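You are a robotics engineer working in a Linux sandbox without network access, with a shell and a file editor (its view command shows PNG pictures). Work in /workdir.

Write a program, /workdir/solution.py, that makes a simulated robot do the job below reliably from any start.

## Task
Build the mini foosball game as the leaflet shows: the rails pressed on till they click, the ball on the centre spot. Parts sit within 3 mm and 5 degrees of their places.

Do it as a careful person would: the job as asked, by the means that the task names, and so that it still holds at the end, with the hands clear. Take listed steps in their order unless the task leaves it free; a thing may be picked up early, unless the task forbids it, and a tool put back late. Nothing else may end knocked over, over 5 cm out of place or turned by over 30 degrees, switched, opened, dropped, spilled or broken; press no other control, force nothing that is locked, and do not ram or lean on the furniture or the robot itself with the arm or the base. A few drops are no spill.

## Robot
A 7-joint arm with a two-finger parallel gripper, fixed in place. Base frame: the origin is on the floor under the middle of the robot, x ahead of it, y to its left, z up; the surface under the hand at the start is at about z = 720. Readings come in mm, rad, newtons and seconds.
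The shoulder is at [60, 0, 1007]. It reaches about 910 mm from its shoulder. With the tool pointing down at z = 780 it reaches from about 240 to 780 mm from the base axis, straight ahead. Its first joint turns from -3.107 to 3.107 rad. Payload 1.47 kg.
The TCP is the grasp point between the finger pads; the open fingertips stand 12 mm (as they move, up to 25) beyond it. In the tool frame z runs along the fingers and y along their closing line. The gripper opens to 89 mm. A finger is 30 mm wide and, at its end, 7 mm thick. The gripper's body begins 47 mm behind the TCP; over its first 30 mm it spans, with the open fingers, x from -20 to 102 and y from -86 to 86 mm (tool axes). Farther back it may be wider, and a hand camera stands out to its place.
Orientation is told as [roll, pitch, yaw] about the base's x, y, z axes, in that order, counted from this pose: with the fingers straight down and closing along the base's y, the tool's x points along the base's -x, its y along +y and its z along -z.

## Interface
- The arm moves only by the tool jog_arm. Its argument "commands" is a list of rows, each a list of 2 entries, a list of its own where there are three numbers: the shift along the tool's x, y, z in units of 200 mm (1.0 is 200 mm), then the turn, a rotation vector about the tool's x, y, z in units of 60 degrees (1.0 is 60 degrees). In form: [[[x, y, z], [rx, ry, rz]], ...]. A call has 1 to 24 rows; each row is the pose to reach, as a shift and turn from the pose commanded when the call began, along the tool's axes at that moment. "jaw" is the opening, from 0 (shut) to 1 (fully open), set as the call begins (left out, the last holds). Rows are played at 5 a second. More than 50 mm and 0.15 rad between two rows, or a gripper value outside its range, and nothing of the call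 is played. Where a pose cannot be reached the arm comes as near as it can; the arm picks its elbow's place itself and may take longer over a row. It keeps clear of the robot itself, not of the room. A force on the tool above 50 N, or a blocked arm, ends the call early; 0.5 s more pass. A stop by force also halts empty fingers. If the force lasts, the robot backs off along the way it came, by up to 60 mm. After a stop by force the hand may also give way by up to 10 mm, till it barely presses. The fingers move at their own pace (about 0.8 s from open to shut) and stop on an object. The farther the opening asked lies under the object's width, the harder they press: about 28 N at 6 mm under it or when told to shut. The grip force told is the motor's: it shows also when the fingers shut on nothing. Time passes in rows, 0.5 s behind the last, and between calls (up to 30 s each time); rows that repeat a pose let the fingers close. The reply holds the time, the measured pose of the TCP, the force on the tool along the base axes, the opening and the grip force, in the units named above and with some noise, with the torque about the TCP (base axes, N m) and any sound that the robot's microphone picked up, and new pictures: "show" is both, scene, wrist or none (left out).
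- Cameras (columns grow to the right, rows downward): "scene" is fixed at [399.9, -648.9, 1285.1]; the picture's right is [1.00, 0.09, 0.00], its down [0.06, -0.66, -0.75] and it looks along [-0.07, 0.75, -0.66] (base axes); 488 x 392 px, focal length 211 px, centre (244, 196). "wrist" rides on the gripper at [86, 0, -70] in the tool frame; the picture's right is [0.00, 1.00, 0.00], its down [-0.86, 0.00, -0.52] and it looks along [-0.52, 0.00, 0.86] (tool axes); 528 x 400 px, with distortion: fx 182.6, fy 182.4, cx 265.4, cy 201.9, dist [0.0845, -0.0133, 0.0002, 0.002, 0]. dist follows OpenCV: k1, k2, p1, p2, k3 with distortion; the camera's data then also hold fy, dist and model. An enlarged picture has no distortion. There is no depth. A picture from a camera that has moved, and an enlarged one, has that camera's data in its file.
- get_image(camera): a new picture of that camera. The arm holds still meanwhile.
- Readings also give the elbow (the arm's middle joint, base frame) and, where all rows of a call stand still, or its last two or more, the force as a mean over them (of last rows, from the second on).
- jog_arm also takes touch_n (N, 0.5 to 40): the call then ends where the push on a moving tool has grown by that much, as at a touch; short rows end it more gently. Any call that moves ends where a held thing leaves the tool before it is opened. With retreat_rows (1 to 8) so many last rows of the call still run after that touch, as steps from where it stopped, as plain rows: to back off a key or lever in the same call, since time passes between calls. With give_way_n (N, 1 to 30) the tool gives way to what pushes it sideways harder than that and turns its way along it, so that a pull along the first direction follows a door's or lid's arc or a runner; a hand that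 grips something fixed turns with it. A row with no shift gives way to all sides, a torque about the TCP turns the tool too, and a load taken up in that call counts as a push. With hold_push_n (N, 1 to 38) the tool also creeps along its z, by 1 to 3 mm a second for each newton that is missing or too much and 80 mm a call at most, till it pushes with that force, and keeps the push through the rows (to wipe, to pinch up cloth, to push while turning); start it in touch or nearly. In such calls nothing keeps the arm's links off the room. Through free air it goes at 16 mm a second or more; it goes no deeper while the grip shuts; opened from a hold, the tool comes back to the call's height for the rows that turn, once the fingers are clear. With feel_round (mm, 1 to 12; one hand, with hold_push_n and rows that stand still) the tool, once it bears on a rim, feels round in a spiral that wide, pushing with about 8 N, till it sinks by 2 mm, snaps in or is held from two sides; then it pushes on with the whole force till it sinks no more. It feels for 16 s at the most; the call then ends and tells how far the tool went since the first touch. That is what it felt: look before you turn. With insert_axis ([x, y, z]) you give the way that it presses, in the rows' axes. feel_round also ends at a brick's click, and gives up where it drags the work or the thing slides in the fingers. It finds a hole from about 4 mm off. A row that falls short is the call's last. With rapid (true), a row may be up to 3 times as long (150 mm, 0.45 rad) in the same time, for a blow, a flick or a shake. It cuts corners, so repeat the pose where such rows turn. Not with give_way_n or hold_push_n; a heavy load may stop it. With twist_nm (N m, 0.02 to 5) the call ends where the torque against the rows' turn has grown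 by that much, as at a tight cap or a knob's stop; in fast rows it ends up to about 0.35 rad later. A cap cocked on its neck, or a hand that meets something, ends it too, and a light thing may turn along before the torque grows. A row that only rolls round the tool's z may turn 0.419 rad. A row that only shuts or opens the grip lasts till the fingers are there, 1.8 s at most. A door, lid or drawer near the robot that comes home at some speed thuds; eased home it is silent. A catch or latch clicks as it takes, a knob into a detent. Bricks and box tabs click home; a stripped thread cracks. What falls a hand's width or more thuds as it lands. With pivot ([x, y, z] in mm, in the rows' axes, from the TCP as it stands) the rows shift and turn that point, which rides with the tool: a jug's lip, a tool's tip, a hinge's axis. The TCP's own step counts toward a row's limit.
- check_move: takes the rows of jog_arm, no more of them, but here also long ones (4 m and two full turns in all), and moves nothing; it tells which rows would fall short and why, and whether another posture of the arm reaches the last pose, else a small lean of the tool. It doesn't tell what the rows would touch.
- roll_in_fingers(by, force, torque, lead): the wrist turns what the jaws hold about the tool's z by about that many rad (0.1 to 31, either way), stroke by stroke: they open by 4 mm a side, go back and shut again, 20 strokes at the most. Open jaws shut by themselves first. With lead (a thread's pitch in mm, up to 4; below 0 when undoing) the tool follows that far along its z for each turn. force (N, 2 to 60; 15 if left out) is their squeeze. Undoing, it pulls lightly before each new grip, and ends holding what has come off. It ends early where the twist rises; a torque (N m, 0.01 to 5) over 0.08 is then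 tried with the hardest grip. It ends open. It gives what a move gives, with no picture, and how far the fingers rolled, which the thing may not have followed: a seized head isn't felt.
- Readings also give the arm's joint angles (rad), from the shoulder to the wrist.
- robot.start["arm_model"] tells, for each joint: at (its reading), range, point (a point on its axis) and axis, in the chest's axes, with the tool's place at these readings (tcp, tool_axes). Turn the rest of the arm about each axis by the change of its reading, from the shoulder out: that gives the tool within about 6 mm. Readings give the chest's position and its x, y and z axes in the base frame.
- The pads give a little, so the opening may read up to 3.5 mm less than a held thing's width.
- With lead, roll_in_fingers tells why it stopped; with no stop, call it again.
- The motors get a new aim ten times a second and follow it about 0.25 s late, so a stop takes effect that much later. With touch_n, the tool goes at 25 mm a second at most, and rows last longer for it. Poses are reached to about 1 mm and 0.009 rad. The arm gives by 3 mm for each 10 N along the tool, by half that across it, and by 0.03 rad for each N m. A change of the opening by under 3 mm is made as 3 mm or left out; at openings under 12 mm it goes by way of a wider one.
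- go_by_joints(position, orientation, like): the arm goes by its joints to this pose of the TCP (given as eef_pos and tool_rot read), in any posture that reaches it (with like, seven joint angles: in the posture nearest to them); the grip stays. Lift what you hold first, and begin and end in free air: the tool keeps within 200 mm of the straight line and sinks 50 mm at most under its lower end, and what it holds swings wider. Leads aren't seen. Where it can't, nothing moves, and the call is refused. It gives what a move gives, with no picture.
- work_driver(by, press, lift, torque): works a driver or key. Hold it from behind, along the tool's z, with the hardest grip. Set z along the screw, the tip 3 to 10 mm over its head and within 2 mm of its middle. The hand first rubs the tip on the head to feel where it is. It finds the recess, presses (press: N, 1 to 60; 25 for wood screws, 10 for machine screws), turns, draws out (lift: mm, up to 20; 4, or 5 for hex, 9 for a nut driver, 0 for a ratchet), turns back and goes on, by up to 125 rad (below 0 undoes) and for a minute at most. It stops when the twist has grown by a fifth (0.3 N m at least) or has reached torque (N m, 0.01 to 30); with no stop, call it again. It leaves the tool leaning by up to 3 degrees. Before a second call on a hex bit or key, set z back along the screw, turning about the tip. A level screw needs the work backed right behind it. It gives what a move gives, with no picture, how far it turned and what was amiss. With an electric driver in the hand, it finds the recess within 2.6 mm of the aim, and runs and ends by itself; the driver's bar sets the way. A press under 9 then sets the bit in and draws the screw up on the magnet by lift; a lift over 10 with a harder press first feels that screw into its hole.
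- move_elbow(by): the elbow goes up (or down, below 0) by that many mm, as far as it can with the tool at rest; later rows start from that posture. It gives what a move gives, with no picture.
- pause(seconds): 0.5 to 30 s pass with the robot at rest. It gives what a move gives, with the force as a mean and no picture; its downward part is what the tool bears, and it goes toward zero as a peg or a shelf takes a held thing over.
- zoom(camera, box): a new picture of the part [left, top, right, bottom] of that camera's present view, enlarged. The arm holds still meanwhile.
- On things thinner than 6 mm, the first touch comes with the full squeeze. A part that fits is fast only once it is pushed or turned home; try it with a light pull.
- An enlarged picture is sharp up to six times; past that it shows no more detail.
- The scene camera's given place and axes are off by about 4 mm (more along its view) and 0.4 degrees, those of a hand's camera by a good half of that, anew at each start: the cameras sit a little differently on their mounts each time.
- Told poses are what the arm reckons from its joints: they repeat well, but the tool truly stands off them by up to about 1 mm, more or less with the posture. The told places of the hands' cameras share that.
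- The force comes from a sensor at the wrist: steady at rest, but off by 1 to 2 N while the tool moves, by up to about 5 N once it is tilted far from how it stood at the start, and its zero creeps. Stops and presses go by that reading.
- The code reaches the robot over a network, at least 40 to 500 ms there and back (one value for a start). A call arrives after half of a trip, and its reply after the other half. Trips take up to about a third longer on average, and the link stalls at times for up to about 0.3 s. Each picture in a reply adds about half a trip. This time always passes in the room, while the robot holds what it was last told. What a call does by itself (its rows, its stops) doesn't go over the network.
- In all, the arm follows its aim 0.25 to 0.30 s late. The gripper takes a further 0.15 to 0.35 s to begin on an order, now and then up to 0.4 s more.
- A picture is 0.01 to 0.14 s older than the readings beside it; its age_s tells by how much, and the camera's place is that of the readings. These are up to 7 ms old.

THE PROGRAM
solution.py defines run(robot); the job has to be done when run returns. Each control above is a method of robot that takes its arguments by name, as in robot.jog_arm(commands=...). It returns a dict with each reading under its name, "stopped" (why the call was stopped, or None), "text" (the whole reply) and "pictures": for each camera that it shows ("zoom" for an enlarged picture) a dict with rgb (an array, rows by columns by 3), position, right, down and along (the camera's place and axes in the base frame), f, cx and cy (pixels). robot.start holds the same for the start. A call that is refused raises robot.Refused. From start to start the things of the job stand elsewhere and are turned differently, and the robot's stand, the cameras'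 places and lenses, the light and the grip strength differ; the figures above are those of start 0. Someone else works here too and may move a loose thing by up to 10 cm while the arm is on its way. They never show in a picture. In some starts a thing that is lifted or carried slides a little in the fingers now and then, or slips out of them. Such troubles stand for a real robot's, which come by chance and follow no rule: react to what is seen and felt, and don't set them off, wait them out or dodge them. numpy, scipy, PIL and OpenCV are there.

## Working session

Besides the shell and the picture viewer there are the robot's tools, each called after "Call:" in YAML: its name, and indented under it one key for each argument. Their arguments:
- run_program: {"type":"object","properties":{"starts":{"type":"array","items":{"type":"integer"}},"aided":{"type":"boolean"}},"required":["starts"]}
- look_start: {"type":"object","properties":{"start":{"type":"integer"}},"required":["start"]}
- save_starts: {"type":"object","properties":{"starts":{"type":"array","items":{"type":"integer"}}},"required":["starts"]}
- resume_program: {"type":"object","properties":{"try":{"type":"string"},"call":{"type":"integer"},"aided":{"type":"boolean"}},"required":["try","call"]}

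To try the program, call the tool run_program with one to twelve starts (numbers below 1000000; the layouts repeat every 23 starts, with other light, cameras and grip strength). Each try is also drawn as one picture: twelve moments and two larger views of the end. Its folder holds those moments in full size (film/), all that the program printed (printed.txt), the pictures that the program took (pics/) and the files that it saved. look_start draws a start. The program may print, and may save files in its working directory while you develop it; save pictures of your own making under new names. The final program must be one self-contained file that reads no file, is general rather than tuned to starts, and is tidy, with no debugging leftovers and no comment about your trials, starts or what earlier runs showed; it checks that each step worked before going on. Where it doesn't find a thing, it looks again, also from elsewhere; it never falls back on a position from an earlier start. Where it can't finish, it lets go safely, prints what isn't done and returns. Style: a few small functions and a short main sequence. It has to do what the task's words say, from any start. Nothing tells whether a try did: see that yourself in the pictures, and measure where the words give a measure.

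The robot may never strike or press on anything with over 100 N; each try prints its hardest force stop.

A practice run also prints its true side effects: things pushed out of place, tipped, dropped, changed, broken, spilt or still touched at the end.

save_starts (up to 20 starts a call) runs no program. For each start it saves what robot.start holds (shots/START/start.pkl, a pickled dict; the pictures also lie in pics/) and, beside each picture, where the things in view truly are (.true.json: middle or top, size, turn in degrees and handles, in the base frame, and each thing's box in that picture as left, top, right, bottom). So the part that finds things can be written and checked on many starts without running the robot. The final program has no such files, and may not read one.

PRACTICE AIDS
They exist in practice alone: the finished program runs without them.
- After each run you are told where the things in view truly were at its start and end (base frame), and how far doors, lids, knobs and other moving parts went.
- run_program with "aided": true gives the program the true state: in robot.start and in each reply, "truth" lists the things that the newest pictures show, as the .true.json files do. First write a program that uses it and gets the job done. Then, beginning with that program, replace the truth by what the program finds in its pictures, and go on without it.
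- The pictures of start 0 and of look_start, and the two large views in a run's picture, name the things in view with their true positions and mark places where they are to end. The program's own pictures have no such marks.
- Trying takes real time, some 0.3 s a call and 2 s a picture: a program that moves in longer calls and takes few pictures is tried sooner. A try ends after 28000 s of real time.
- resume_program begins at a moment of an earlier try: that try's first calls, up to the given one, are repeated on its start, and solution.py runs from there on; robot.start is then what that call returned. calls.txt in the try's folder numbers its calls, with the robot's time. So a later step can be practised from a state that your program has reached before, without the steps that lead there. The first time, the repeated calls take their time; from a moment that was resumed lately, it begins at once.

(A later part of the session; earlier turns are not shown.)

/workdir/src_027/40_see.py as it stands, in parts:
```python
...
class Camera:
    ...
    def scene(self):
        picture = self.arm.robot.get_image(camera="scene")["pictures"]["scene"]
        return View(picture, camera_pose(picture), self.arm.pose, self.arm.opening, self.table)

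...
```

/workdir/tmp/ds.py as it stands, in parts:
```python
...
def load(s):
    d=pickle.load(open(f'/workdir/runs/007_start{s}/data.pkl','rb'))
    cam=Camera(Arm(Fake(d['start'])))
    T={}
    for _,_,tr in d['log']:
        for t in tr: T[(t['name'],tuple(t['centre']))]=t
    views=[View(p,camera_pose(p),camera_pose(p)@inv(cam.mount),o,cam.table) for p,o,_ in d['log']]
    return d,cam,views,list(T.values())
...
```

```bash
cd /workdir && cat tmp/t40.py && cat dbg/log.py && cat dbg/drop.py dbg/odds.py && ls runs/027_start128 runs/027_start132 runs/027_start142 | head -80; cat sm2.sh lg.sh
```

```text
# what the planner would do with the parts found in near files
from near import *
def lean(p): return round(float(np.degrees(np.arccos(np.clip(-p[2,2],-1,1)))))
start=load(7)[0]['start']
def state(f):
    d,sh,vs,oth=loadnear(f); w=World(Fake(start)); w.board=oth[0][1]; st=w.steps(); k=0
    while k<len(st) and k+1<len(oth) and oth[k+1][0] is st[k][0] and apart(st[k][0],oth[k+1][1],w.board@st[k][1])<1: k+=1
    w.built=st[:k]; w.loose=oth[k+1:]+[(sh,p) for p in d['found']]
    return d,sh,vs,w,st[k][1]
if __name__=='__main__':
  for f in sys.argv[1:]:
    d,sh,vs,w,spot=state(f); h=Hand(w)
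    if not d['found']: print(f[-22:],'none'); continue
    p=d['found'][0]; t0=time.time(); B=inv(w.bench())
    a=plan(h,sh,[p],[w.board@spot],sh.holds); b=detour(h,sh,[p],w.board@spot) if a.cost>AWKWARD else a
    best=min(a,b,key=lambda e:e.cost); e=h.effort(best.pose,best.grip,w.obstacles()) if best.pose is not None else 999
    s=f"{f[-21:-4]} {sh.name} at {(B@p@sh.middle)[:3,3].round().astype(int)} yaw {np.degrees(heading((B@p)[:3,0])):.0f} up {p[2,:3].round(1)} {a.cost:.0f}/{b.cost:.0f} eff {e:.0f}"
    if best.pose is not None: s+=f" L{lean(best.pose@best.grip.tool)},{lean(best.goal@best.grip.tool)} x{best.grip.tool[0,3]:.0f} to {(B@best.goal)[:2,3].round().astype(int)}"
    if e>CRAMPED:
        c=clearing(h,sh,p); q=frame(c)@p; w.loose[-1]=(sh,q); b=detour(h,sh,[q],w.board@spot)
        s+=f" DRAG {(B[:3,:3]@c).round().astype(int)[:2]} -> {b.cost:.0f}"
    print(s,'t',round(time.time()-t0))


# ======== debugging hooks
import time as _time, pickle as _pickle, traceback as _tb, re as _re
_L=open('log.txt','w'); _F=open('fits.pkl','wb'); _S=dict(t=0,n=0,truth=[],views=0)
def LOG(*a): print(f"[{_S['n']} {_S['t']:.0f}]",*a,file=_L,flush=True)
def _f(v,n=1): return '('+' '.join(f'{x:.{n}f}' for x in np.ravel(v))+')'
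def _tw(a,b): t=twist(a,b); return _f(t[:3],2)+_f(np.degrees(t[3:]),2)
class _Robot:
    def __init__(s,r):
        s.r=r; s.start=r.start; s.Refused=r.Refused
    def __getattr__(s,k):
        def call(**kw):
            r=getattr(s.r,k)(**kw); _S['n']+=1; _S['t']=r.get('t',_S['t'])
            if r.get('truth'): _S['truth']=r['truth']
            if r.get('pictures'): _S['views']+=1
            if k not in('zoom','get_image','check_move'):
                o={a:(round(b,2) if isinstance(b,float) else b) for a,b in kw.items() if a not in('commands','insert_axis','position','orientation','like')}
                extra=[l for l in r['text'].split('\n') if not _re.match(r'(t|eef_pos|tool_rot|force|wrist_torque|gripper_width|finger_force|joint angles|elbow|chest position|chest axes|joints allow[^:]*|mean force):',l) and l.strip()]
                LOG('  .',k,len(kw.get('commands',())),o or '',_f(r['eef_pos']),_f(np.degrees(r['tool_rot'])),'F',_f(r['force']),'T',_f(r['wrist_torque'],2),'w',r['gripper_width'],'J3/7',_f(np.array(r['joint angles'])[[2,6]],2),' | '.join(extra).replace('the force on the tool changed by as much as was asked; the commanded pose now lies on the row\'s line, as far along as the tool got','TOUCH')[:400])
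            return r
        return call
def _wrap(name,after,owner=None):
    g=globals(); f=getattr(owner,name) if owner else g[name]
    def w(*a,**k):
        try: r=f(*a,**k)
        except Trouble as e: LOG('TROUBLE in',name,e); raise
        after(r,*a,**k); return r
    if owner: setattr(owner,name,w)
    else: g[name]=w
_depth=[0]
def _draw(view,shape,pose):
    im=view.rgb.clip(0,255).astype('u1')
    P=put(pose,shape.outline(put(inv(pose),view.pose[:3,3]))[:,:3]); P=P[view.sees(P)]
    for u,v in view.pixels(P): im[int(round(v)):,int(round(u)):][:2,:2]=(255,0,255)
    return im
def _fit_after(r,shape,pose,views,spread,axes=None,others=()):
    if len(views)<=4:
        _pickle.dump(dict(n=_S['n'],k=[v.k for v in views],shape=shape.name,pose=pose,got=r,spread=spread,axes=axes,others=[(k.name,p) for k,p in others],views=[(v.focal,v.centre,v.pose,v.hand,v.opening) for v in views]),_F); _F.flush()
        if r[1]>=_S.get(('best',_S['n']),0):
            A=pose if axes is None else axes
            LOG('  fit',shape.name,len(views),_tw(A,r[0]@inv(pose)@A),round(r[1],2))
            _S[('best',_S['n'])]=r[1]; cv2.imwrite(f"v{_S['n']:04d}.jpg",np.hstack([_draw(v,shape,r[0]) for v in views])[...,::-1],[1,92])
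_V=[]
_wrap('__init__',lambda r,v,*a: (setattr(v,'k',_S['views']),_V.append(v),_V.__setitem__(slice(0,max(0,len(_V)-20)),[None]*max(0,len(_V)-20))),View)
_wrap('fit',_fit_after)
_wrap('measure',lambda r,shape,pose,views,*a,**k: len(views)<=4 and LOG(' measure',shape.name,round(r[0],2),_f(r[1][:3,3]),_f(r[1][2,:3],2)))
def _lean(p): return round(float(np.degrees(np.arccos(np.clip(-p[2,2],-1,1)))))
def _ptxt(r,h): return 'none' if r.pose is None else ' '.join(map(str,(round(r.cost),_f(r.pose[:3,3]),'up',_f(r.pose[2,:3],2),'grip',_f(r.grip.tool[:3,3]),r.grip.opening,'lean',_lean(r.pose@r.grip.tool),_lean(r.goal@r.grip.tool),'spin',round(h.arm.polar(r.pose@r.grip.tool)[3],2),round(h.arm.polar(r.goal@r.grip.tool)[3],2),'to',_f((inv(h.world.bench())@r.goal)[:3,3],0),_f(r.goal[2,:3],0))))
_wrap('plan',lambda r,h,shape,*a,**k: LOG('PLAN',shape.name,_ptxt(r,h)))
_wrap('clearing',lambda r,h,shape,pose: LOG('CLEARING',shape.name,_f(h.world.bench()[:3,:3].T@r,0)))
_wrap('strays',lambda r,w: LOG('STRAYS',[s.name for s,_ in r]),World)
_wrap('review',lambda r,w,shape,pose,v: apart(shape,pose,w.loose[-1][1])>6 and LOG('REVIEW',shape.name,_f(pose[:3,3],0),_f(w.loose[-1][1][:3,3],0),_f(w.loose[-1][1][2,:3],1)),World)
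_wrap('survey',lambda r,w: LOG('SURVEY missing',[s.name for s in SEARCH_ORDER if sum(k is s for k,_ in STEPS)>sum(k is s for k,_ in w.things())]),World)
_wrap('rated',lambda r,s,n,fallen=False: LOG('FALLEN' if fallen else 'FIND',s.shape.name,*[f'{a:.2f}{_f(p[:3,3],0)}{_f(p[2,:3],1)}' for a,p in r[:n//2+1]]),Search)
_wrap('identify',lambda r,w,shape,g: LOG('IDENTIFY',shape.name,len(g),*[_f(p[:3,3])+_f(p[2,:3],2) for p in r]),World)
_wrap('calibrate',lambda r,w: LOG('CAL',_f(w.camera.mount[:3,3],2),_f(Rotation.from_matrix(w.camera.mount[:3,:3]).as_rotvec(),5),_f(w.board[:3,3])),World)
_wrap('inspect',lambda r,w,shape,spot: LOG('INSPECT',shape.name,_tw(w.board@spot,r),round(_S.get(('best',_S['n']),0),2),'' if seated(shape,r,w.board@spot) else 'NOT SEATED'),World)
for _n in ('grasp','insert','set_down','press','drag'): _wrap(_n,lambda r,h,*a,_n=_n,**k: LOG(_n.upper(),h.shape.name,'done'),Hand)
_near=World.search_near
def _search_near(w,shape,spot):
    i=len(_V); r=_near(w,shape,spot)
    _pickle.dump(dict(shape=shape.name,spot=spot,table=w.camera.table,things=[(s.name,p) for s,p in w.things()[:len(w.things())-len(r)]],found=r,truth=_S['truth'],views=[(v.rgb.astype('u1'),v.focal,v.centre,v.pose,v.hand,v.opening,v.k) for v in _V[i:] if v]),open(f"near{_S['n']:04d}.pkl",'wb')); return r
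World.search_near=_search_near
_run=run
def run(robot):
    t0=_time.process_time()
    try: _run(_Robot(robot))
    except Exception: LOG(_tb.format_exc()); print(_tb.format_exc().strip().split('\n')[-1])
    LOG('END cpu',round(_time.process_time()-t0),'views',_S['views'])


# ======== practice only: let parts fall in mid-carry
_D=dict(rows=None,todo=None)
_KINDS=[range(0,4),range(4,6),range(6,8),range(8,12),range(12,16),range(16,17)]
_follow=Arm.follow
def _dropping(s,poses):
    _D['rows']=None; h=_D['hand']
    if h.shape in (SIDE_WALL,*RODS,*RAILS) and not _D['low'] and _D['rng'].random()<TILT:
        part=s.pose@h.held; A=part.copy(); A[:3,3]=s.pose[:3,3]
        goals=[raised(A@frame(turn=(a,0,0))@inv(A)@s.pose,10) for a in (-.75,.75)]
        goal=max(goals,key=lambda g: min(s.spare_reach(g),20)+100*min(s.wrist(g)[0],.5)+_D['rng'].random())
        with suppress(Trouble): _follow(s,path(s.pose,goal,20))
        poses=[s.pose]; LOG('WILL TILT')
    _follow(s,(poses+poses[-1:]*5)[:5],jaw=min(1,(s.opening+22)/89)); LOG('DROPPED')
    raise Trouble('dropped by the harness')
def _follow2(s,poses,**o):
    if _D['rows'] is not None:
        n=_D['rows']
        if n<len(poses):
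            if n: _follow(s,poses[:n])
            _dropping(s,poses[n:])
        _D['rows']-=len(poses)
    return _follow(s,poses,**o)
Arm.follow=_follow2
_carry=Hand.carry
def _carry2(h,pose,**kw):
    if _D['todo'] is None:
        _D['rng']=r=np.random.default_rng(int(h.arm.robot.start['pictures']['wrist']['rgb'].astype(int).sum())+SALT)
        _D['todo']={int(r.choice(k)) for k,p in zip(_KINDS,ODDS) if r.random()<p}; LOG('WILL DROP',sorted(_D['todo']))
    k=len(h.world.built); _D['hand']=h
    if k in _D['todo'] and h.shape is STEPS[k][0]:
        _D['todo'].remove(k); _D['low']=low=_D['rng'].random()<LOW; _D['rows']=int(_D['rng'].integers(2,5) if low else _D['rng'].integers(11,36))
    try: _carry(h,pose,**kw)
    except Trouble: _D['rows']=None; raise
    if _D['rows'] is not None: _dropping(h.arm,[h.arm.pose])
Hand.carry=_carry2
def _true(r,w,shape,g):
    key=shape.name.replace('2-','two-').replace('3-','three-')
    LOG('  TRUE',*[f"{_f(t['centre'],0)}y{t['yaw']:.0f}t{t['tilt']}" for t in _S['truth'] if key in t['name']])
_wrap('identify',_true,World)
SALT,ODDS,TILT,LOW=2,(.6,.6,.4,1,.8,.3),.5,.75
runs/027_start128:
calls.txt
film
film.png
fits.pkl
log.txt
near0189.pkl
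near0223.pkl
near0253.pkl
near0287.pkl
near0316.pkl
near0365.pkl
near0394.pkl
near0423.pkl
near0454.pkl
near0483.pkl
near0512.pkl
near0541.pkl
near0570.pkl
near0599.pkl
near0628.pkl
pics
printed.txt
solution.py
v0006.jpg
v0008.jpg
v0010.jpg
v0012.jpg
v0015.jpg
v0018.jpg
v0051.jpg
v0053.jpg
v0058.jpg
v0060.jpg
v0062.jpg
v0071.jpg
v0073.jpg
v0075.jpg
v0077.jpg
v0083.jpg
v0085.jpg
v0087.jpg
v0098.jpg
v0100.jpg
v0102.jpg
v0104.jpg
v0109.jpg
v0111.jpg
v0113.jpg
v0124.jpg
v0126.jpg
v0129.jpg
v0131.jpg
v0137.jpg
v0139.jpg
v0141.jpg
v0152.jpg
v0154.jpg
v0156.jpg
v0158.jpg
v0167.jpg
v0189.jpg
v0203.jpg
v0223.jpg
v0233.jpg
v0253.jpg
v0265.jpg
v0287.jpg
v0296.jpg
v0316.jpg
v0331.jpg
v0345.jpg
v0365.jpg
v0374.jpg
v0394.jpg
v0403.jpg
v0423.jpg
v0434.jpg
v0454.jpg
v0463.jpg
#!/bin/bash
# sm2.sh run [from] [to]: recovery story
r=$(basename $1); awk -F'[][ ]' -v a=${2:-0} -v b=${3:-99999} '$2>=a && $2<=b' /workdir/runs/$r/log.txt | grep -E 'WILL|DROPPED|TROUBLE|heard: [^s]|SURVEY|NOT SEATED|SET_DOWN|DRAG|CLEARING|REVIEW|STRAYS|IDENTIFY|TRUE|FALLEN|END|Error|Refused|left the tool|out of reach' | grep -v 'by the harness' | sed -E 's/\. jog_arm [0-9]+ (\{[^}]*\})? *(\([^)]*\)).* (heard|stopped)/\2 \3/; s/\. jog_arm.*out of reach.*/short/; s/  */ /g; s/-0\.0+\b/0/g; s/\b0\.0+\b/0/g' | cut -c1-${W:-170}
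#!/bin/bash
# lg.sh run from to : the log's calls in that range
awk -F'[][ ]' -v a=$2 -v b=$3 '$2>=a && $2<=b' /workdir/runs/$1/log.txt | sed 's/ J3.7 ([^)]*)//; s/jog_arm //; s/  */ /g' | cut -c1-${4:-190}
```

```bash
cd /workdir && ./sm2.sh 027_start128 150 400; echo; ./sm2.sh 027_start132 | head -40; echo; ls runs/027_start132/*.pkl runs/027_start142/*.pkl; ./sm2.sh 027_start142 | tail -30
```

```text
[162 360] DROPPED
[179 391] REVIEW side wall (525 289 724) (520 293 724) (0 0 1.0)
[179 391] FALLEN side wall 0.29(557 255 735)(0 -0.8 0.6) 0.21(558 257 737)(0 -0.8 0.6) 0.18(561 250 743)(0 -0.9 0.4) 0.06(566 247 733)(0 1.0 0) 0.05(558 254 731)(0 -1.0 -
[189 430] IDENTIFY side wall 3 (557.4 254.8 735.1)(0 -0.79 0.61)
[189 430] TRUE (523 290 754)y45t8 (541 271 753)y45t52
[189 430] CLEARING side wall (0 0 0)
[196 476] TROUBLE in grasp it is not in the fingers
[213 516] REVIEW side wall (520 293 724) (517 297 724) (0 0 1.0)
[213 516] FALLEN side wall 0.15(553 265 735)(0 -0.8 0.6) 0.12(558 259 737)(0 0.9 0.5) 0.05(554 266 729)(0 1.0 0) 0.04(562 253 727)(0 1.0 0.1) 0.02(528 284 725)(0 1.0 0.2)
[223 555] IDENTIFY side wall 3 (553.4 264.9 735.3)(0 -0.79 0.61)
[223 555] TRUE (517 298 754)y48t8 (536 280 753)y48t52
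[223 555] CLEARING side wall (0 0 0)
[228 593] TROUBLE in grasp it is not in the fingers
[243 625] REVIEW side wall (517 297 724) (512 306 724) (0 0 1.0)
[243 625] FALLEN side wall 0.39(553 271 735)(0 -0.8 0.6) 0.11(551 271 727)(0 0.7 0.7) 0.11(524 292 719)(0 0.1 1.0) 0.07(554 272 730)(0 -1.0 0) 0.06(523 296 735)(0 0.2 1.0
[253 665] IDENTIFY side wall 3 (552.7 271.6 735.0)(0 -0.79 0.61)
[253 665] TRUE (515 304 754)y50t8 (535 286 753)y50t52
[253 665] CLEARING side wall (0 0 0)
[258 708] TROUBLE in grasp the hand met something
[275 746] FALLEN side wall 0.31(553 271 735)(0 -0.8 0.6) 0.31(553 271 735)(0 -0.8 0.6) 0.10(543 271 746)(-0.1 -0.8 0.6) 0.06(553 271 733)(0 1.0 -0.1) 0.06(564 264 728)(0 
[287 787] IDENTIFY side wall 3 (552.7 271.4 735.3)(0 -0.79 0.61)
[287 787] TRUE (515 304 754)y50t8 (535 286 753)y50t52
[287 787] CLEARING side wall (0 0 0)
[291 822] TROUBLE in grasp the hand met something
[306 852] FALLEN side wall 0.31(551 273 735)(0 -0.8 0.6) 0.12(527 293 721)(0 -0.2 1.0) 0.07(559 265 733)(0 1.0 0) 0.07(538 286 720)(0 0.5 0.9) 0.06(552 271 735)(0 -1.0 -0
[316 891] IDENTIFY side wall 3 (551.1 272.7 735.1)(0 -0.79 0.61)
[316 891] TRUE (514 305 754)y49t8 (534 288 753)y49t52
[316 891] CLEARING side wall (-2 25 0)
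[322 928] DRAG side wall done
[331 952] IDENTIFY side wall 1 (562.8 289.2 734.8)(0 -0.79 0.62)
[331 952] TRUE (526 323 754)y48t8 (546 305 753)y48t52
[331 952] CLEARING side wall (0 0 0)
[338 997] TROUBLE in grasp it is not in the fingers
[355 1037] REVIEW red goal wall (365 291 720) (360 296 720) (0 0 1.0)
[355 1037] REVIEW side wall (511 308 724) (521 334 724) (0 0 1.0)
[355 1037] FALLEN side wall 0.42(559 296 735)(0 -0.8 0.6) 0.38(559 296 735)(0 0.8 0.6) 0.11(538 314 729)(0 0.4 0.9) 0.10(549 307 773)(0 -0.4 -0.9) 0.07(568 289 732)(0 1.0
[365 1078] IDENTIFY side wall 3 (558.6 295.7 734.9)(0 -0.79 0.61)
[365 1078] TRUE (524 331 754)y45t8 (542 312 753)y45t52
[365 1078] CLEARING side wall (0 0 0)
[369 1115] TROUBLE in grasp the hand met something
[384 1144] FALLEN side wall 0.42(558 296 735)(0 -0.8 0.6) 0.37(559 296 735)(0 -0.8 0.6) 0.12(537 317 719)(0 0.3 1.0) 0.08(560 295 734)(0 -1.0 0) 0.07(525 331 731)(0 -1.0 
[394 1185] IDENTIFY side wall 3 (558.6 295.8 735.1)(0 -0.79 0.61)
[394 1185] TRUE (524 331 754)y45t8 (542 312 753)y45t52
[394 1185] CLEARING side wall (0 0 0)
[398 1221] TROUBLE in grasp the hand met something

[51 102] SURVEY missing []
[58 147] WILL DROP [1, 4, 8, 12, 16]
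[86 188] DROPPED
[103 220] FALLEN corner post 0.54(285 -121 721)(0 0 1.0) 0.51(285 -121 721)(0 0 1.0) 0.49(285 -121 720)(0 0 1.0)
[113 262] IDENTIFY corner post 2 (285.2 -121.1 720.6)(0 0 1.00)
[113 262] TRUE (346 428 762)y113t0 (316 -60 762)y-170t0 (424 190 770)y-88t0 (285 -121 762)y-35t0
[201 449] DROPPED
[218 480] REVIEW side wall (474 -181 724) (473 -173 724) (0 0 1.0)
[218 480] FALLEN side wall 0.12(473 -218 727)(0 -0.5 0.8) 0.07(480 -212 735)(0.1 -0.5 0.9) 0.05(481 -178 733)(0 1.0 0) 0.05(474 -195 731)(0 1.0 0) 0.05(477 -228 735)(0 1.
[248 576] IDENTIFY side wall 3 (472.3 -221.8 730.9)(-0.02 -0.70 0.72)
[248 576] TRUE (473 -177 754)y1t8 (472 -203 753)y1t52
[248 576] CLEARING side wall (0 0 0)
[253 612] TROUBLE in grasp it is not in the fingers
[268 642] FALLEN side wall 0.03(464 -167 732)(0 -1.0 0) 0.03(480 -167 730)(0 -1.0 0) 0.02(468 -235 734)(0 -1.0 -0.1)
[268 642] FALLEN side wall 0.07(473 -227 733)(0 1.0 -0.1) 0.04(471 -203 781)(0 0.2 -1.0) 0.03(613 -358 729)(0.1 -1.0 0.1) 0.03(637 -350 718)(0 1.0 0.1) 0.03(469 -218 776)
[300 744] IDENTIFY side wall 3
[300 744] TRUE (471 -166 754)y-3t8 (468 -192 753)y-3t52
[305 758] TROUBLE in grasp the hand met something
[320 785] FALLEN side wall 0.27(471 -170 725)(0 -0.2 1.0) 0.13(475 -155 805)(0.1 -0.2 -1.0) 0.07(482 -153 813)(-0.2 0.3 -0.9) 0.07(473 -225 732)(0 -1.0 0.1) 0.06(472 -226
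[330 824] IDENTIFY side wall 3 (470.9 -169.7 725.2)(0 -0.15 0.99)
[330 824] TRUE (471 -165 754)y-3t8 (468 -192 753)y-3t52
[334 838] TROUBLE in grasp the hand met something
[349 866] FALLEN side wall 0.31(470 -170 725)(0 0.2 1.0) 0.21(474 -168 732)(-0.1 0.2 1.0) 0.17(465 -165 740)(-0.1 -0.2 1.0) 0.09(466 -225 734)(0 -1.0 -0.1) 0.08(466 -225 
[359 904] IDENTIFY side wall 3 (470.6 -169.1 725.0)(0 0.15 0.99)
[359 904] TRUE (470 -165 754)y-3t8 (468 -191 753)y-3t52
[363 918] TROUBLE in grasp the hand met something
[380 949] FALLEN side wall 0.29(470 -169 725)(0 -0.2 1.0) 0.17(474 -155 799)(0.1 -0.2 -1.0) 0.11(466 -224 735)(0 -1.0 -0.1) 0.10(469 -224 735)(0 1.0 -0.1) 0.03(623 -343 7
[390 987] IDENTIFY side wall 3 (470.3 -168.0 724.9)(0 -0.14 0.99)
[390 987] TRUE (470 -164 754)y-3t8 (468 -190 753)y-3t52
[394 1002] TROUBLE in grasp the hand met something
[409 1030] FALLEN side wall 0.31(470 -168 725)(0 0.2 1.0) 0.18(464 -163 740)(-0.1 -0.2 1.0) 0.09(476 -150 811)(-0.2 0.2 -1.0) 0.08(466 -223 735)(0 -1.0 -0.1) 0.07(467 -22
[419 1068] IDENTIFY side wall 3 (470.2 -167.2 725.0)(0 0.15 0.99)
[419 1068] TRUE (470 -163 754)y-2t8 (468 -189 753)y-2t52
[423 1082] TROUBLE in grasp the hand met something
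[438 1110] FALLEN side wall 0.32(470 -167 725)(0 -0.2 1.0) 0.15(469 -160 805)(0 0 -1.0) 0.14(467 -156 731)(0.1 0 1.0) 0.10(472 -223 735)(0 1.0 -0.1) 0.09(472 -223 735)(0 
[448 1149] IDENTIFY side wall 3 (469.8 -166.0 724.9)(0 -0.14 0.99)
[448 1149] TRUE (470 -162 754)y-2t8 (468 -188 753)y-2t52
[452 1164] TROUBLE in grasp the hand met something
[469 1194] FALLEN side wall 0.32(469 -166 725)(0 -0.2 1.0) 0.16(467 -199 744)(0 0.8 0.6) 0.10(465 -206 746)(0.1 0.9 0.4) 0.09(468 -160 811)(0 0 -1.0) 0.09(471 -218 723)(0
[479 1232] IDENTIFY side wall 3 (469.3 -165.3 725.0)(0 -0.15 0.99)

runs/027_start132/fits.pkl
runs/027_start132/near0113.pkl
runs/027_start132/near0248.pkl
runs/027_start132/near0300.pkl
runs/027_start132/near0330.pkl
runs/027_start132/near0359.pkl
runs/027_start132/near0390.pkl
runs/027_start132/near0419.pkl
runs/027_start132/near0448.pkl
runs/027_start132/near0479.pkl
runs/027_start132/near0508.pkl
runs/027_start132/near0533.pkl
runs/027_start132/near0563.pkl
runs/027_start132/near0592.pkl
runs/027_start132/near0618.pkl
runs/027_start132/near0651.pkl
runs/027_start132/near0680.pkl
runs/027_start132/near0709.pkl
runs/027_start142/fits.pkl
runs/027_start142/near0254.pkl
runs/027_start142/near0365.pkl
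runs/027_start142/near0482.pkl
runs/027_start142/near0513.pkl
runs/027_start142/near0541.pkl
runs/027_start142/near0569.pkl
runs/027_start142/near0712.pkl
[365 770] IDENTIFY red 2-player rod 3 (654.3 408.0 769.1)(0 0.02 1.00)
[365 770] TRUE (634 402 758)y-72t0
[455 918] IDENTIFY blue 2-player rod 1 (741.5 381.0 775.3)(-0.30 0.04 0.95)
[455 918] TRUE (758 386 758)y102t18
[455 918] CLEARING blue 2-player rod (20 -88 0)
[458 941] short
[458 941] TROUBLE in drag the arm did not get there
[460 944] short
[472 968] FALLEN blue 2-player rod 0.06(776 402 883)(-0.8 0.6 -0.2) 0.06(771 393 897)(-0.9 0.5 0) 0.05(988 482 745)(0 0.4 -0.9) 0.04(738 372 909)(-1.0 0 -0.3) 0.04(767 41
[482 1028] IDENTIFY blue 2-player rod 2 (739.9 380.3 771.5)(-0.23 0.05 0.97)
[482 1028] TRUE (758 386 758)y102t18
[487 1056] (600.9 212.7 953.6) stopped in row 24: the held thing left the tool; the commanded pose is now the measured one
[487 1056] TROUBLE in set_down it slipped out of the fingers
[503 1088] FALLEN blue 2-player rod 0.52(586 273 800)(-0.4 0 0.9) 0.38(585 272 797)(-0.4 0 0.9) 0.22(578 267 771)(-0.3 -0.3 -0.9) 0.16(763 60 762)(-0.1 -0.3 -1.0) 0.10(54
[513 1148] IDENTIFY blue 2-player rod 3 (586.5 273.7 800.4)(-0.43 0.05 0.90)
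[513 1148] TRUE (590 288 780)y161t25
[516 1167] TROUBLE in grasp the hand met something
[531 1196] FALLEN blue 2-player rod 0.52(587 274 801)(-0.4 0.1 0.9) 0.52(587 274 801)(-0.4 0.1 0.9) 0.34(589 274 804)(-0.4 -0.2 0.9) 0.31(587 269 788)(-0.3 0.1 -0.9) 0.14
[541 1256] IDENTIFY blue 2-player rod 3 (586.5 273.5 800.5)(-0.43 0.04 0.90)
[541 1256] TRUE (590 288 780)y161t25
[544 1277] TROUBLE in grasp the hand met something
[559 1307] FALLEN blue 2-player rod 0.53(587 274 801)(-0.4 0 0.9) 0.51(587 274 801)(-0.4 0.1 0.9) 0.29(584 267 780)(-0.3 0 -1.0) 0.12(780 28 758)(-0.1 -0.6 -0.8) 0.11(777
[569 1367] IDENTIFY blue 2-player rod 3 (586.6 273.9 800.0)(-0.43 0.04 0.90)
[569 1367] TRUE (590 288 780)y161t25
[599 1425] STRAYS []
[687 1558] DROPPED
[702 1587] FALLEN short rail 0.62(512 -289 720)(0 0 1.0) 0.62(512 -289 720)(0 0 1.0) 0.62(512 -289 720)(0 0 1.0) 0.07(644 -499 776)(-0.2 1.0 0.3) 0.03(705 -516 734)(-0.2 
[712 1628] IDENTIFY short rail 2 (512.3 -289.6 721.0)(0.01 -0.02 1.00)
[712 1628] TRUE (512 -289 728)y8t0
[815 1791] END cpu 449 views 263
```

```bash
cd /workdir && ls shots | head -30; python3 - <<'E'
import json,glob
f=sorted(glob.glob('shots/*/pics/*scene.true.json'))[0]
d=json.load(open(f)); 
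for t in (d if isinstance(d,list) else d.get('things',d)): print({k:v for k,v in t.items() if k!='box'})
E
./lg.sh 027_start130 0 99999 170 | grep -n -i -A14 'PLAN ball' | head -70
```

```text
0
1
10
11
12
13
14
15
16
17
18
19
2
20
21
22
3
4
5
6
7
8
9
{'name': 'game board', 'centre': [551.0, 156.0, 732.0], 'size': [344.0, 210.0, 24.0], 'yaw': -83.0, 'tilt': 0, 'foot_top_z': [720.0, 744.0]}
{'name': 'corner post', 'centre': [366.0, 381.0, 762.0], 'size': [24.0, 24.0, 84.0], 'yaw': -63.0, 'tilt': 0, 'foot_top_z': [720.0, 804.0]}
{'name': 'corner post', 'centre': [300.0, 31.0, 762.0], 'size': [24.0, 24.0, 84.0], 'yaw': -37.0, 'tilt': 0, 'foot_top_z': [720.0, 804.0]}
{'name': 'corner post', 'centre': [394.0, 175.0, 762.0], 'size': [24.0, 24.0, 84.0], 'yaw': 71.0, 'tilt': 0, 'foot_top_z': [720.0, 804.0]}
{'name': 'corner post', 'centre': [300.0, -44.0, 762.0], 'size': [24.0, 24.0, 84.0], 'yaw': -98.0, 'tilt': 0, 'foot_top_z': [720.0, 804.0]}
{'name': 'side wall', 'centre': [485.0, -69.0, 754.0], 'size': [281.0, 6.0, 60.0], 'yaw': 1.0, 'tilt': 0, 'foot_top_z': [724.0, 784.0]}
{'name': 'red goal wall', 'centre': [370.0, 50.0, 750.0], 'size': [161.0, 27.0, 60.0], 'yaw': -90.0, 'tilt': 0, 'foot_top_z': [720.0, 780.0]}
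{'name': 'side wall', 'centre': [485.0, -113.0, 754.0], 'size': [281.0, 6.0, 60.0], 'yaw': 1.0, 'tilt': 0, 'foot_top_z': [724.0, 784.0]}
{'name': 'blue goal wall', 'centre': [323.0, 257.0, 750.0], 'size': [161.0, 27.0, 60.0], 'yaw': -86.0, 'tilt': 0, 'foot_top_z': [720.0, 780.0]}
{'name': 'red two-player rod', 'centre': [522.0, 452.0, 758.0], 'size': [16.0, 273.0, 54.0], 'yaw': -86.0, 'tilt': 0, 'foot_top_z': [731.0, 784.0]}
{'name': 'blue three-player rod', 'centre': [561.0, 509.0, 758.0], 'size': [16.0, 273.0, 54.0], 'yaw': 94.0, 'tilt': 0, 'foot_top_z': [731.0, 784.0]}
{'name': 'red three-player rod', 'centre': [514.0, 560.0, 758.0], 'size': [16.0, 273.0, 54.0], 'yaw': -86.0, 'tilt': 0, 'foot_top_z': [731.0, 784.0]}
{'name': 'blue two-player rod', 'centre': [568.0, 401.0, 758.0], 'size': [16.0, 273.0, 54.0], 'yaw': 94.0, 'tilt': 0, 'foot_top_z': [731.0, 784.0]}
{'name': 'small ball', 'centre': [318.0, 573.0, 734.0], 'size': [20.0, 20.0, 20.0], 'yaw': -109.0, 'tilt': 0, 'foot_top_z': [724.0, 744.0]}
{'name': 'long rail', 'centre': [426.0, -172.0, 728.0], 'size': [268.0, 14.0, 16.0], 'yaw': 4.0, 'tilt': 0, 'foot_top_z': [720.0, 736.0]}
{'name': 'short rail', 'centre': [400.0, -250.0, 728.0], 'size': [148.0, 14.0, 16.0], 'yaw': 3.0, 'tilt': 0, 'foot_top_z': [720.0, 736.0]}
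858:[722 1550] PLAN ball 1 (-121.9 734.7 730.0) up (0.00 0.00 1.00) grip (-5.3 0.0 23.8) 32 lean 21 21 spin -2.61 -1.95 to (-0 0 34) (0 0 1)
859-[723 1557] . 24 {'jaw': 0.36} (85.6 582.6 882.4) (-9.1 -11.5 159.6) F (-0.2 -0.6 0.3) T (0.07 -0.03 -0.04) w 31.8 
860-[724 1560] . 12 {'jaw': 0.36} (-85.4 696.5 882.2) (0.0 -20.8 134.1) F (-0.4 -1.1 0.2) T (0.14 -0.04 -0.07) w 31.8 
861-[725 1560] fit ball 1 (2.65 -0.59 0.00)(0.00 0.00 -2.25) 0.84
862-[725 1560] measure ball 0.6 (-123.3 737.0 730.0) (0.00 0.00 1.00)
863-[726 1565] . 5 {'touch_n': 5} (-112.0 725.7 782.6) (0.1 -20.7 131.6) F (-0.3 -0.9 0.3) T (0.10 -0.05 -0.06) w 31.8 
864-[727 1565] fit ball 1 (2.47 0.07 0.00)(0.00 0.00 -5.99) 0.33
865-[727 1565] measure ball 0.2 (-125.0 738.8 730.0) (0.00 0.00 1.00)
866-[728 1568] . 8 {'touch_n': 5} (-121.9 734.7 755.7) (0.0 -20.8 126.1) F (-0.5 -0.2 2.8) T (0.10 -0.09 -0.08) w 31.8 
867-[729 1570] . 3 {'jaw': 0.12} (-121.7 734.0 753.8) (0.0 -20.7 125.7) F (-0.5 -0.8 0.3) T (0.09 -0.08 -0.06) w 20.0 
868-[729 1570] GRASP ball done
869-[730 1576] . 24 (161.1 551.6 864.2) (0.2 -19.1 130.0) F (-0.6 -1.1 0.2) T (0.13 -0.07 -0.07) w 20.0 
870-[731 1580] . 16 (319.2 531.8 811.0) (-0.1 -20.6 132.0) F (-0.4 -0.8 0.3) T (0.10 -0.05 -0.06) w 20.0 
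871-[732 1580] fit ball 1 (0.66 0.59 0.29)(-0.00 0.00 0.00) 0.27
872-[733 1580] fit ball 1 (-0.26 0.40 0.91)(-0.00 -1.16 0.00) 0.25
--
983:[840 1851] PLAN ball 22 (24.1 604.5 730.5) up (0.00 0.00 1.00) grip (0.0 0.0 20.0) 32 lean 0 0 spin 0.46 1.18 to (0 0 34) (0 0 1)
984-[841 1854] . 2 (-2.8 585.8 927.4) (0.1 0.0 33.3) F (-0.3 -0.6 0.2) T (0.04 -0.04 -0.01) w 88.8 
985-[842 1856] . go_by_joints 0 (1.4 547.2 977.5) (0.1 -0.1 33.4) F (-0.1 -1.1 0.3) T (0.11 0.00 -0.01) w 88.8 
986-[843 1862] . 24 {'jaw': np.float64(0.36)} (24.2 604.1 880.9) (0.0 0.0 -60.1) F (0.0 -0.4 0.1) T (0.03 0.00 -0.02) w 31.4 
987-[844 1866] . 4 {'touch_n': 5} (24.6 604.4 800.6) (0.0 0.0 -60.1) F (-0.1 -0.6 1.0) T (0.02 -0.03 -0.02) w 31.4 stopped in row 4: TOUCH
988-[844 1866] TROUBLE in grasp the hand met something
989-[845 1868] . 3 {'jaw': 0.36} (24.6 604.4 800.6) (0.0 0.0 -60.1) F (-0.2 -0.6 0.8) T (0.02 -0.05 -0.02) w 31.4 
990-[846 1870] . 6 (24.1 603.7 835.4) (0.0 0.1 -60.1) F (-0.3 -0.7 0.2) T (0.07 -0.03 -0.02) w 31.4 
991-[847 1871] . 2 (24.2 604.3 881.9) (0.0 0.0 -60.1) F (0.0 -0.5 0.0) T (0.04 0.00 -0.01) w 31.4 
992-[848 1875] . 17 (311.2 526.0 921.9) (-0.1 -0.4 -115.5) F (-0.2 -0.6 0.1) T (0.05 -0.02 -0.01) w 31.4 
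993-[849 1875] fit board 1 (-0.04 -0.31 -0.17)(0.00 0.00 -0.03) 0.89
994-[850 1880] . 20 (-52.1 664.8 964.4) (0.1 8.9 -80.5) F (-0.1 -0.7 0.3) T (0.07 0.00 -0.02) w 31.4 
995-[852 1884] . 13 (106.8 524.6 968.0) (0.1 0.1 -94.9) F (-0.2 -0.5 0.2) T (0.04 -0.02 -0.01) w 31.4 
996-[854 1889] . 22 (15.4 606.5 966.9) (-0.5 -0.3 -12.2) F (-0.2 -0.8 0.2) T (0.09 -0.02 0.00) w 31.4 
997-[856 1894] . 18 (99.6 508.3 966.6) (0.2 -0.2 54.0) F (-0.1 -0.8 0.3) T (0.08 -0.01 -0.01) w 31.4 
--
1024:[879 1961] PLAN ball 38 (24.5 604.1 730.9) up (0.00 0.00 1.00) grip (5.3 0.0 23.8) 26 lean 21 21 spin -1.11 -1.97 to (-0 0 34) (0 0 1)
1025-[880 1970] . 24 {'jaw': np.float64(0.29)} (8.7 520.8 881.3) (11.1 1.1 -63.6) F (-0.2 -0.7 0.4) T (0.07 -0.01 0.00) w 26.3 
1026-[881 1975] . 22 {'jaw': np.float64(0.29)} (6.0 593.6 878.3) (0.5 20.7 -149.7) F (-0.4 -0.2 0.2) T (-0.01 -0.03 -0.02) w 26.3 
1027-[882 1979] . 4 {'touch_n': 5} (5.8 593.7 797.1) (-0.1 20.5 -149.9) F (-0.4 -0.3 0.1) T (0.00 -0.05 0.00) w 26.3 
1028-[883 1982] . 11 {'touch_n': 5} (19.4 601.0 754.3) (0.0 20.5 -149.9) F (-0.3 -0.8 0.0) T (0.04 -0.01 0.01) w 26.3 
1029-[884 1984] . 3 {'jaw': 0.12} (19.6 601.1 754.3) (0.0 20.5 -150.4) F (-0.2 -0.5 0.1) T (0.02 -0.01 0.00) w 19.6 
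1030-[884 1984] GRASP ball done
1031-[885 1990] . 24 (254.2 535.3 863.3) (-0.1 19.5 145.9) F (0.0 -0.5 0.1) T (0.02 0.02 0.01) w 19.6 
1032-[886 1992] . 9 (312.5 538.9 810.6) (0.1 20.7 132.3) F (0.2 -0.1 0.1) T (-0.03 0.05 -0.02) w 19.6 
1033-[887 1992] fit ball 1 (-0.12 -0.32 0.43)(0.00 0.27 0.00) 0.87
1034-[888 1994] . 3 {'touch_n': 5} (311.2 539.3 794.4) (-0.2 20.4 132.1) F (0.1 -0.7 0.1) T (0.05 0.03 0.01) w 19.6 
1035-[889 1994] fit board 1 (0.15 0.64 0.13)(0.00 0.00 0.02) 0.93
1036-[890 1994] fit ball 1 (-0.32 -0.02 0.30)(-0.00 0.00 0.00) 0.89
1037-[890 1994] fit ball 1 (1.01 -0.03 -3.38)(0.00 0.01 0.00) 0.89
1038-[891 1997] . 5 {'touch_n': 4} (313.1 539.9 789.8) (0.4 20.0 132.5) F (0.0 -0.5 0.3) T (0.03 0.02 0.00) w 19.6 
```

```bash
cd /workdir && ./lg.sh 027_start130 731 845 200 | grep -v 'jog\|^\[[0-9 ]*\] \. [0-9]* (' | head -60; cat runs/027_start130/printed.txt | tail; cat tmp/pic.py; ls runs/027_start130/v07*.jpg runs/027_start130/v08*.jpg
```

```text
[732 1580] fit ball 1 (0.66 0.59 0.29)(-0.00 0.00 0.00) 0.27
[733 1580] fit ball 1 (-0.26 0.40 0.91)(-0.00 -1.16 0.00) 0.25
[733 1580] fit ball 1 (3.73 -0.68 -4.46)(0.00 1.92 -0.00) 0.27
[734 1580] fit ball 1 (0.13 -0.60 0.17)(0.00 0.08 -0.00) 0.24
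[734 1580] fit ball 1 (-1.76 -0.66 -2.97)(0.00 0.47 -0.00) 0.27
[734 1580] TROUBLE in insert it is not seen in the fingers
[737 1595] . 9 {'touch_n': 5} (-125.6 736.9 775.5) (0.1 -23.0 125.8) F (-0.1 -0.7 0.0) T (0.09 -0.01 -0.05) w 20.0 
[738 1599] . 14 {'touch_n': 3} (-125.1 737.9 752.8) (0.0 -23.0 125.8) F (-0.2 -0.9 0.7) T (0.09 -0.05 -0.06) w 20.0 stopped in row 14: TOUCH
[739 1600] . 3 {'jaw': 0.36} (-125.1 737.9 752.7) (0.0 -23.0 125.8) F (-0.4 -0.8 -0.1) T (0.10 -0.06 -0.07) w 31.4 
[741 1604] SET_DOWN ball done
[744 1612] fit board 1 (1.05 0.51 0.26)(0.00 0.00 -0.09) 0.84
[753 1631] . go_by_joints 0 (-79.4 531.4 977.6) (0.0 0.0 -1.7) F (0.0 -0.4 0.0) T (0.04 0.00 -0.01) w 31.4 
[757 1639] FIND ball 0.18(-128 1156 754)(0.0 0.0 1.0) 0.11(-78 1219 734)(0.0 0.0 1.0)
[757 1639] FALLEN ball 0.21(325 761 812)(0.1 -0.2 1.0) 0.21(-127 1151 757)(0.7 0.7 0.1) 0.16(-113 1132 770)(0.5 0.8 -0.2) 0.13(-90 1187 750)(0.4 0.9 -0.4) 0.12(-79 1211 738)(0.1 -0.9 -0.5)
[758 1649] . 24 {'jaw': 1} (-8.9 629.7 935.8) (21.8 8.5 -13.4) F (-0.6 -0.9 0.1) T (0.10 -0.05 -0.05) w 92.5 
[759 1655] . 24 {'jaw': 1} (190.1 635.1 932.2) (-15.7 11.4 -155.1) F (-0.2 -0.5 0.2) T (0.04 -0.02 -0.02) w 88.8 heard: thud, thud, thud
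[760 1660] . 21 {'jaw': 1} (334.2 700.7 929.0) (-14.9 -8.3 131.6) F (-0.2 -0.5 0.3) T (0.03 -0.02 -0.02) w 88.8 
[763 1663] . go_by_joints 0 (259.8 511.5 977.3) (-0.1 -0.1 130.8) F (0.3 -0.7 0.5) T (0.07 0.06 -0.02) w 88.8 
[764 1668] . 24 {'jaw': 1} (274.8 597.4 949.1) (-9.2 17.6 -138.5) F (-0.2 -0.9 0.2) T (0.10 -0.01 -0.02) w 88.8 
[765 1671] . 10 {'jaw': 1} (316.2 737.3 940.9) (-0.1 25.7 -109.2) F (-0.1 -1.1 0.1) T (0.12 -0.01 0.00) w 88.8 
[767 1677] . 24 {'jaw': 1} (265.1 655.0 931.3) (18.1 -3.5 -8.2) F (-0.1 -0.8 0.2) T (0.08 0.00 -0.01) w 88.8 
[768 1679] . 7 {'jaw': 1} (280.0 719.9 929.0) (14.9 -8.6 10.2) F (-0.2 -0.7 0.2) T (0.07 -0.01 -0.01) w 88.8 
[769 1679] fit ball 3 (-0.52 3.67 4.84)(2.71 2.61 -7.44) 0.29
[769 1679] measure ball 0.02 (329.7 761.6 816.4) (0.03 -0.13 0.99)
[769 1679] fit ball 3 (1.80 0.51 1.05)(-0.39 1.11 -5.13) 0.33
[769 1679] measure ball 0.02 (329.9 759.7 817.4) (0.02 -0.13 0.99)
[770 1685] . 24 {'jaw': 1} (141.0 739.0 905.9) (8.2 27.6 -79.2) F (-0.2 -0.7 0.2) T (0.07 -0.03 -0.03) w 88.8 
[773 1692] . 24 {'jaw': 1} (-55.8 853.3 881.3) (39.7 -7.4 15.0) F (-0.5 -0.8 -0.1) T (0.09 -0.05 -0.07) w 88.8 
[774 1692] fit ball 3 (3.49 1.93 -0.71)(-0.12 -0.04 0.26) 0.01
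[774 1692] measure ball 0.0 (-126.9 1152.6 760.7) (0.72 0.68 0.12)
[774 1692] fit ball 3 (0.05 0.05 -0.02)(-0.11 -0.02 0.14) 0.01
[774 1692] measure ball 0.0 (-127.0 1152.6 760.7) (0.72 0.68 0.13)
[775 1698] . 24 {'jaw': 1} (-47.7 804.9 879.8) (-3.5 41.4 -87.1) F (-0.5 -0.7 0.2) T (0.05 -0.06 -0.09) w 88.8 
[778 1705] . 24 {'jaw': 1} (-94.8 853.8 877.5) (42.0 -7.6 17.1) F (-0.5 -1.1 0.3) T (0.08 -0.06 -0.09) w 88.8 
[779 1705] fit ball 3 (-3.02 -0.80 -4.29)(0.36 -0.06 -0.56) 0.06
[779 1705] measure ball 0.0 (-126.3 1153.1 749.7) (0.00 0.01 1.00)
[779 1705] fit ball 3 (0.14 0.01 0.13)(-0.52 3.84 -0.53) 0.07
[779 1705] measure ball 0.0 (-126.4 1153.2 749.8) (-0.07 -0.00 1.00)
[779 1705] IDENTIFY ball 3
[779 1705] TRUE (23 605 730)y-161t93
[779 1705] IDENTIFY ball 0
[779 1705] TRUE (23 605 730)y-161t93
[809 1758] FIND ball 0.13(25 604 730)(0.0 0.0 1.0) 0.09(412 569 754)(0.0 0.0 1.0) 0.05(357 633 734)(0.0 0.0 1.0)
[809 1758] SURVEY missing ['ball']
[809 1758] FIND ball 0.13(25 604 730)(0.0 0.0 1.0) 0.09(412 569 754)(0.0 0.0 1.0)
[809 1758] FALLEN ball 0.17(328 765 817)(-0.2 0.6 -0.8) 0.17(315 760 835)(-0.2 -0.8 0.6) 0.13(25 604 729)(-0.6 0.2 -0.8) 0.13(25 604 730)(0.5 0.4 0.7) 0.08(277 469 793)(-0.3 -0.8 0.5)
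[810 1772] . 24 {'jaw': 1} (336.9 704.0 930.7) (-15.0 -9.1 131.4) F (-0.4 -0.6 0.1) T (0.05 -0.05 -0.03) w 88.8 
[811 1774] . 1 {'jaw': 1} (338.6 704.6 933.7) (-14.8 -8.4 131.4) F (0.7 -1.0 0.1) T (0.11 0.07 0.01) w 88.8 
[813 1780] . 24 {'jaw': 1} (297.8 668.4 943.7) (-8.0 23.0 -129.7) F (-0.2 -0.3 0.3) T (0.01 -0.02 -0.03) w 88.8 
[814 1782] . 7 {'jaw': 1} (319.9 741.1 946.8) (-0.3 25.9 -109.3) F (-0.3 -0.6 0.4) T (0.04 -0.03 -0.02) w 88.8 
[816 1788] . 24 {'jaw': 1} (267.5 659.0 935.3) (18.0 -3.6 -8.2) F (-0.5 -0.6 0.5) T (0.03 -0.05 -0.02) w 88.8 
[817 1790] . 7 {'jaw': 1} (283.5 722.9 933.7) (15.2 -8.7 9.7) F (-0.3 -0.6 0.2) T (0.05 -0.03 -0.03) w 88.8 
[818 1790] fit ball 3 (5.28 -1.57 7.10)(0.96 1.94 1.78) 0.23
[818 1790] measure ball -0.02 (332.6 763.3 809.1) (-0.18 0.57 -0.80)
[818 1790] fit ball 3 (-2.35 -0.39 0.57)(2.80 0.84 -3.58) 0.29
[818 1790] measure ball -0.04 (330.3 762.4 808.9) (-0.20 0.52 -0.83)
[820 1793] . go_by_joints 0 (223.2 524.5 977.4) (0.3 -0.1 10.9) F (0.0 -1.0 0.2) T (0.10 0.01 -0.02) w 88.8 
[821 1798] . 24 {'jaw': 1} (222.0 483.0 967.6) (2.6 6.0 -83.3) F (-0.7 -0.5 0.3) T (0.06 -0.07 -0.02) w 88.8 
[822 1804] . 24 {'jaw': 1} (299.7 644.2 954.0) (-15.4 -1.6 156.4) F (-0.3 -0.5 0.1) T (0.04 -0.05 -0.02) w 88.8 
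[823 1807] . 9 {'jaw': 1} (324.8 700.0 951.1) (-14.7 -8.4 132.2) F (-0.4 -0.7 0.0) T (0.07 -0.05 -0.02) w 88.8 
# pic.py run:call[,call] ... -> sheet of the program's pictures at (or just before) these calls
import sys,glob,cv2,numpy as np
ims=[]; scale=float(sys.argv[1])
for a in sys.argv[2:]:
    run,calls=a.split(':'); R=glob.glob(f'/workdir/runs/{run}')[0]
    zooms=[int(l.split()[0]) for l in open(R+'/calls.txt') if l.split()[-1:]==['zoom']]; files=sorted(glob.glob(R+'/pics/*_zoom.png'),key=lambda f:int(f.split('/')[-1].split('_')[0]))
    for n in calls.split(','):
        k=max(i for i,z in enumerate(zooms) if z<=int(n)); im=cv2.resize(cv2.imread(files[k]),None,fx=scale,fy=scale,interpolation=cv2.INTER_AREA)
        cv2.putText(im,f'{run[-3:]}:{zooms[k]}',(3,14),0,.5,(255,0,255),2); ims.append(im)
c=max(1,int(1620//max(i.shape[1] for i in ims))); h=max(i.shape[0] for i in ims); w=max(i.shape[1] for i in ims)
ims=[np.pad(i,((0,h-i.shape[0]),(0,w-i.shape[1]),(0,0))) for i in ims]; c=min(c,len(ims)); ims+=[ims[0]*0]*(-len(ims)%c)
cv2.imwrite('/workdir/tmp/o.png',np.vstack([np.hstack(ims[i:i+c]) for i in range(0,len(ims),c)]))
runs/027_start130/v0710.jpg
runs/027_start130/v0712.jpg
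runs/027_start130/v0725.jpg
runs/027_start130/v0727.jpg
runs/027_start130/v0732.jpg
runs/027_start130/v0733.jpg
runs/027_start130/v0734.jpg
runs/027_start130/v0744.jpg
runs/027_start130/v0769.jpg
runs/027_start130/v0774.jpg
runs/027_start130/v0779.jpg
runs/027_start130/v0818.jpg
runs/027_start130/v0830.jpg
runs/027_start130/v0840.jpg
runs/027_start130/v0849.jpg
runs/027_start130/v0869.jpg
runs/027_start130/v0879.jpg
runs/027_start130/v0887.jpg
runs/027_start130/v0889.jpg
runs/027_start130/v0890.jpg
```

```bash
cd /workdir && python3 tmp/pic.py 1.0 027_start130:725,727,732 027_start133:99999 && ./lg.sh 027_start130 739 760 200 | grep -E '^\[[0-9 ]*\] \. '
```

```text
[739 1600] . 3 {'jaw': 0.36} (-125.1 737.9 752.7) (0.0 -23.0 125.8) F (-0.4 -0.8 -0.1) T (0.10 -0.06 -0.07) w 31.4 
[740 1602] . 6 (-116.7 726.2 785.0) (0.0 -23.0 125.8) F (-0.4 -1.0 0.0) T (0.11 -0.05 -0.07) w 31.4 
[741 1604] . 4 (-116.6 726.5 878.1) (0.0 -23.0 125.8) F (-0.4 -0.7 -0.3) T (0.09 -0.04 -0.07) w 31.4 
[742 1610] . 24 (209.1 504.6 910.1) (-4.7 2.6 -142.9) F (-0.3 -0.7 -0.1) T (0.07 -0.02 -0.02) w 31.4 
[743 1612] . 10 (309.9 525.6 921.8) (0.1 0.0 -115.5) F (0.0 -0.8 -0.2) T (0.09 0.02 -0.02) w 31.4 
[745 1618] . 24 (-159.0 732.4 945.5) (0.1 24.8 -73.2) F (-0.2 -0.3 -0.1) T (0.02 -0.03 -0.04) w 31.4 
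[746 1619] . 2 (-175.4 732.2 947.0) (-0.2 25.9 -72.3) F (-0.4 -0.8 -0.1) T (0.08 -0.04 -0.06) w 31.4 
[748 1623] . 12 (-45.6 658.4 967.4) (-0.2 0.1 -80.7) F (-0.2 -0.6 -0.2) T (0.06 0.00 -0.02) w 31.4 
[750 1629] . 24 (-116.4 669.0 956.4) (16.6 4.2 -0.9) F (0.0 -0.9 0.1) T (0.09 0.01 -0.02) w 31.4 
[752 1630] . 1 (-116.3 668.8 956.7) (16.7 4.2 -0.9) F (-0.2 -0.8 -0.1) T (0.09 -0.02 -0.04) w 31.4 
[753 1631] . go_by_joints 0 (-79.4 531.4 977.6) (0.0 0.0 -1.7) F (0.0 -0.4 0.0) T (0.04 0.00 -0.01) w 31.4 
[754 1636] . 19 (-49.0 641.6 967.0) (0.0 -0.2 68.4) F (-0.1 -0.7 -0.2) T (0.08 0.00 -0.02) w 31.4 
[756 1639] . 11 (-174.7 717.9 938.9) (14.0 -21.4 74.0) F (-0.1 -1.1 -0.1) T (0.13 -0.01 -0.05) w 31.4 
[758 1649] . 24 {'jaw': 1} (-8.9 629.7 935.8) (21.8 8.5 -13.4) F (-0.6 -0.9 0.1) T (0.10 -0.05 -0.05) w 92.5 
[759 1655] . 24 {'jaw': 1} (190.1 635.1 932.2) (-15.7 11.4 -155.1) F (-0.2 -0.5 0.2) T (0.04 -0.02 -0.02) w 88.8 heard: thud, thud, thud
[760 1660] . 21 {'jaw': 1} (334.2 700.7 929.0) (-14.9 -8.3 131.6) F (-0.2 -0.5 0.3) T (0.03 -0.02 -0.02) w 88.8 
```

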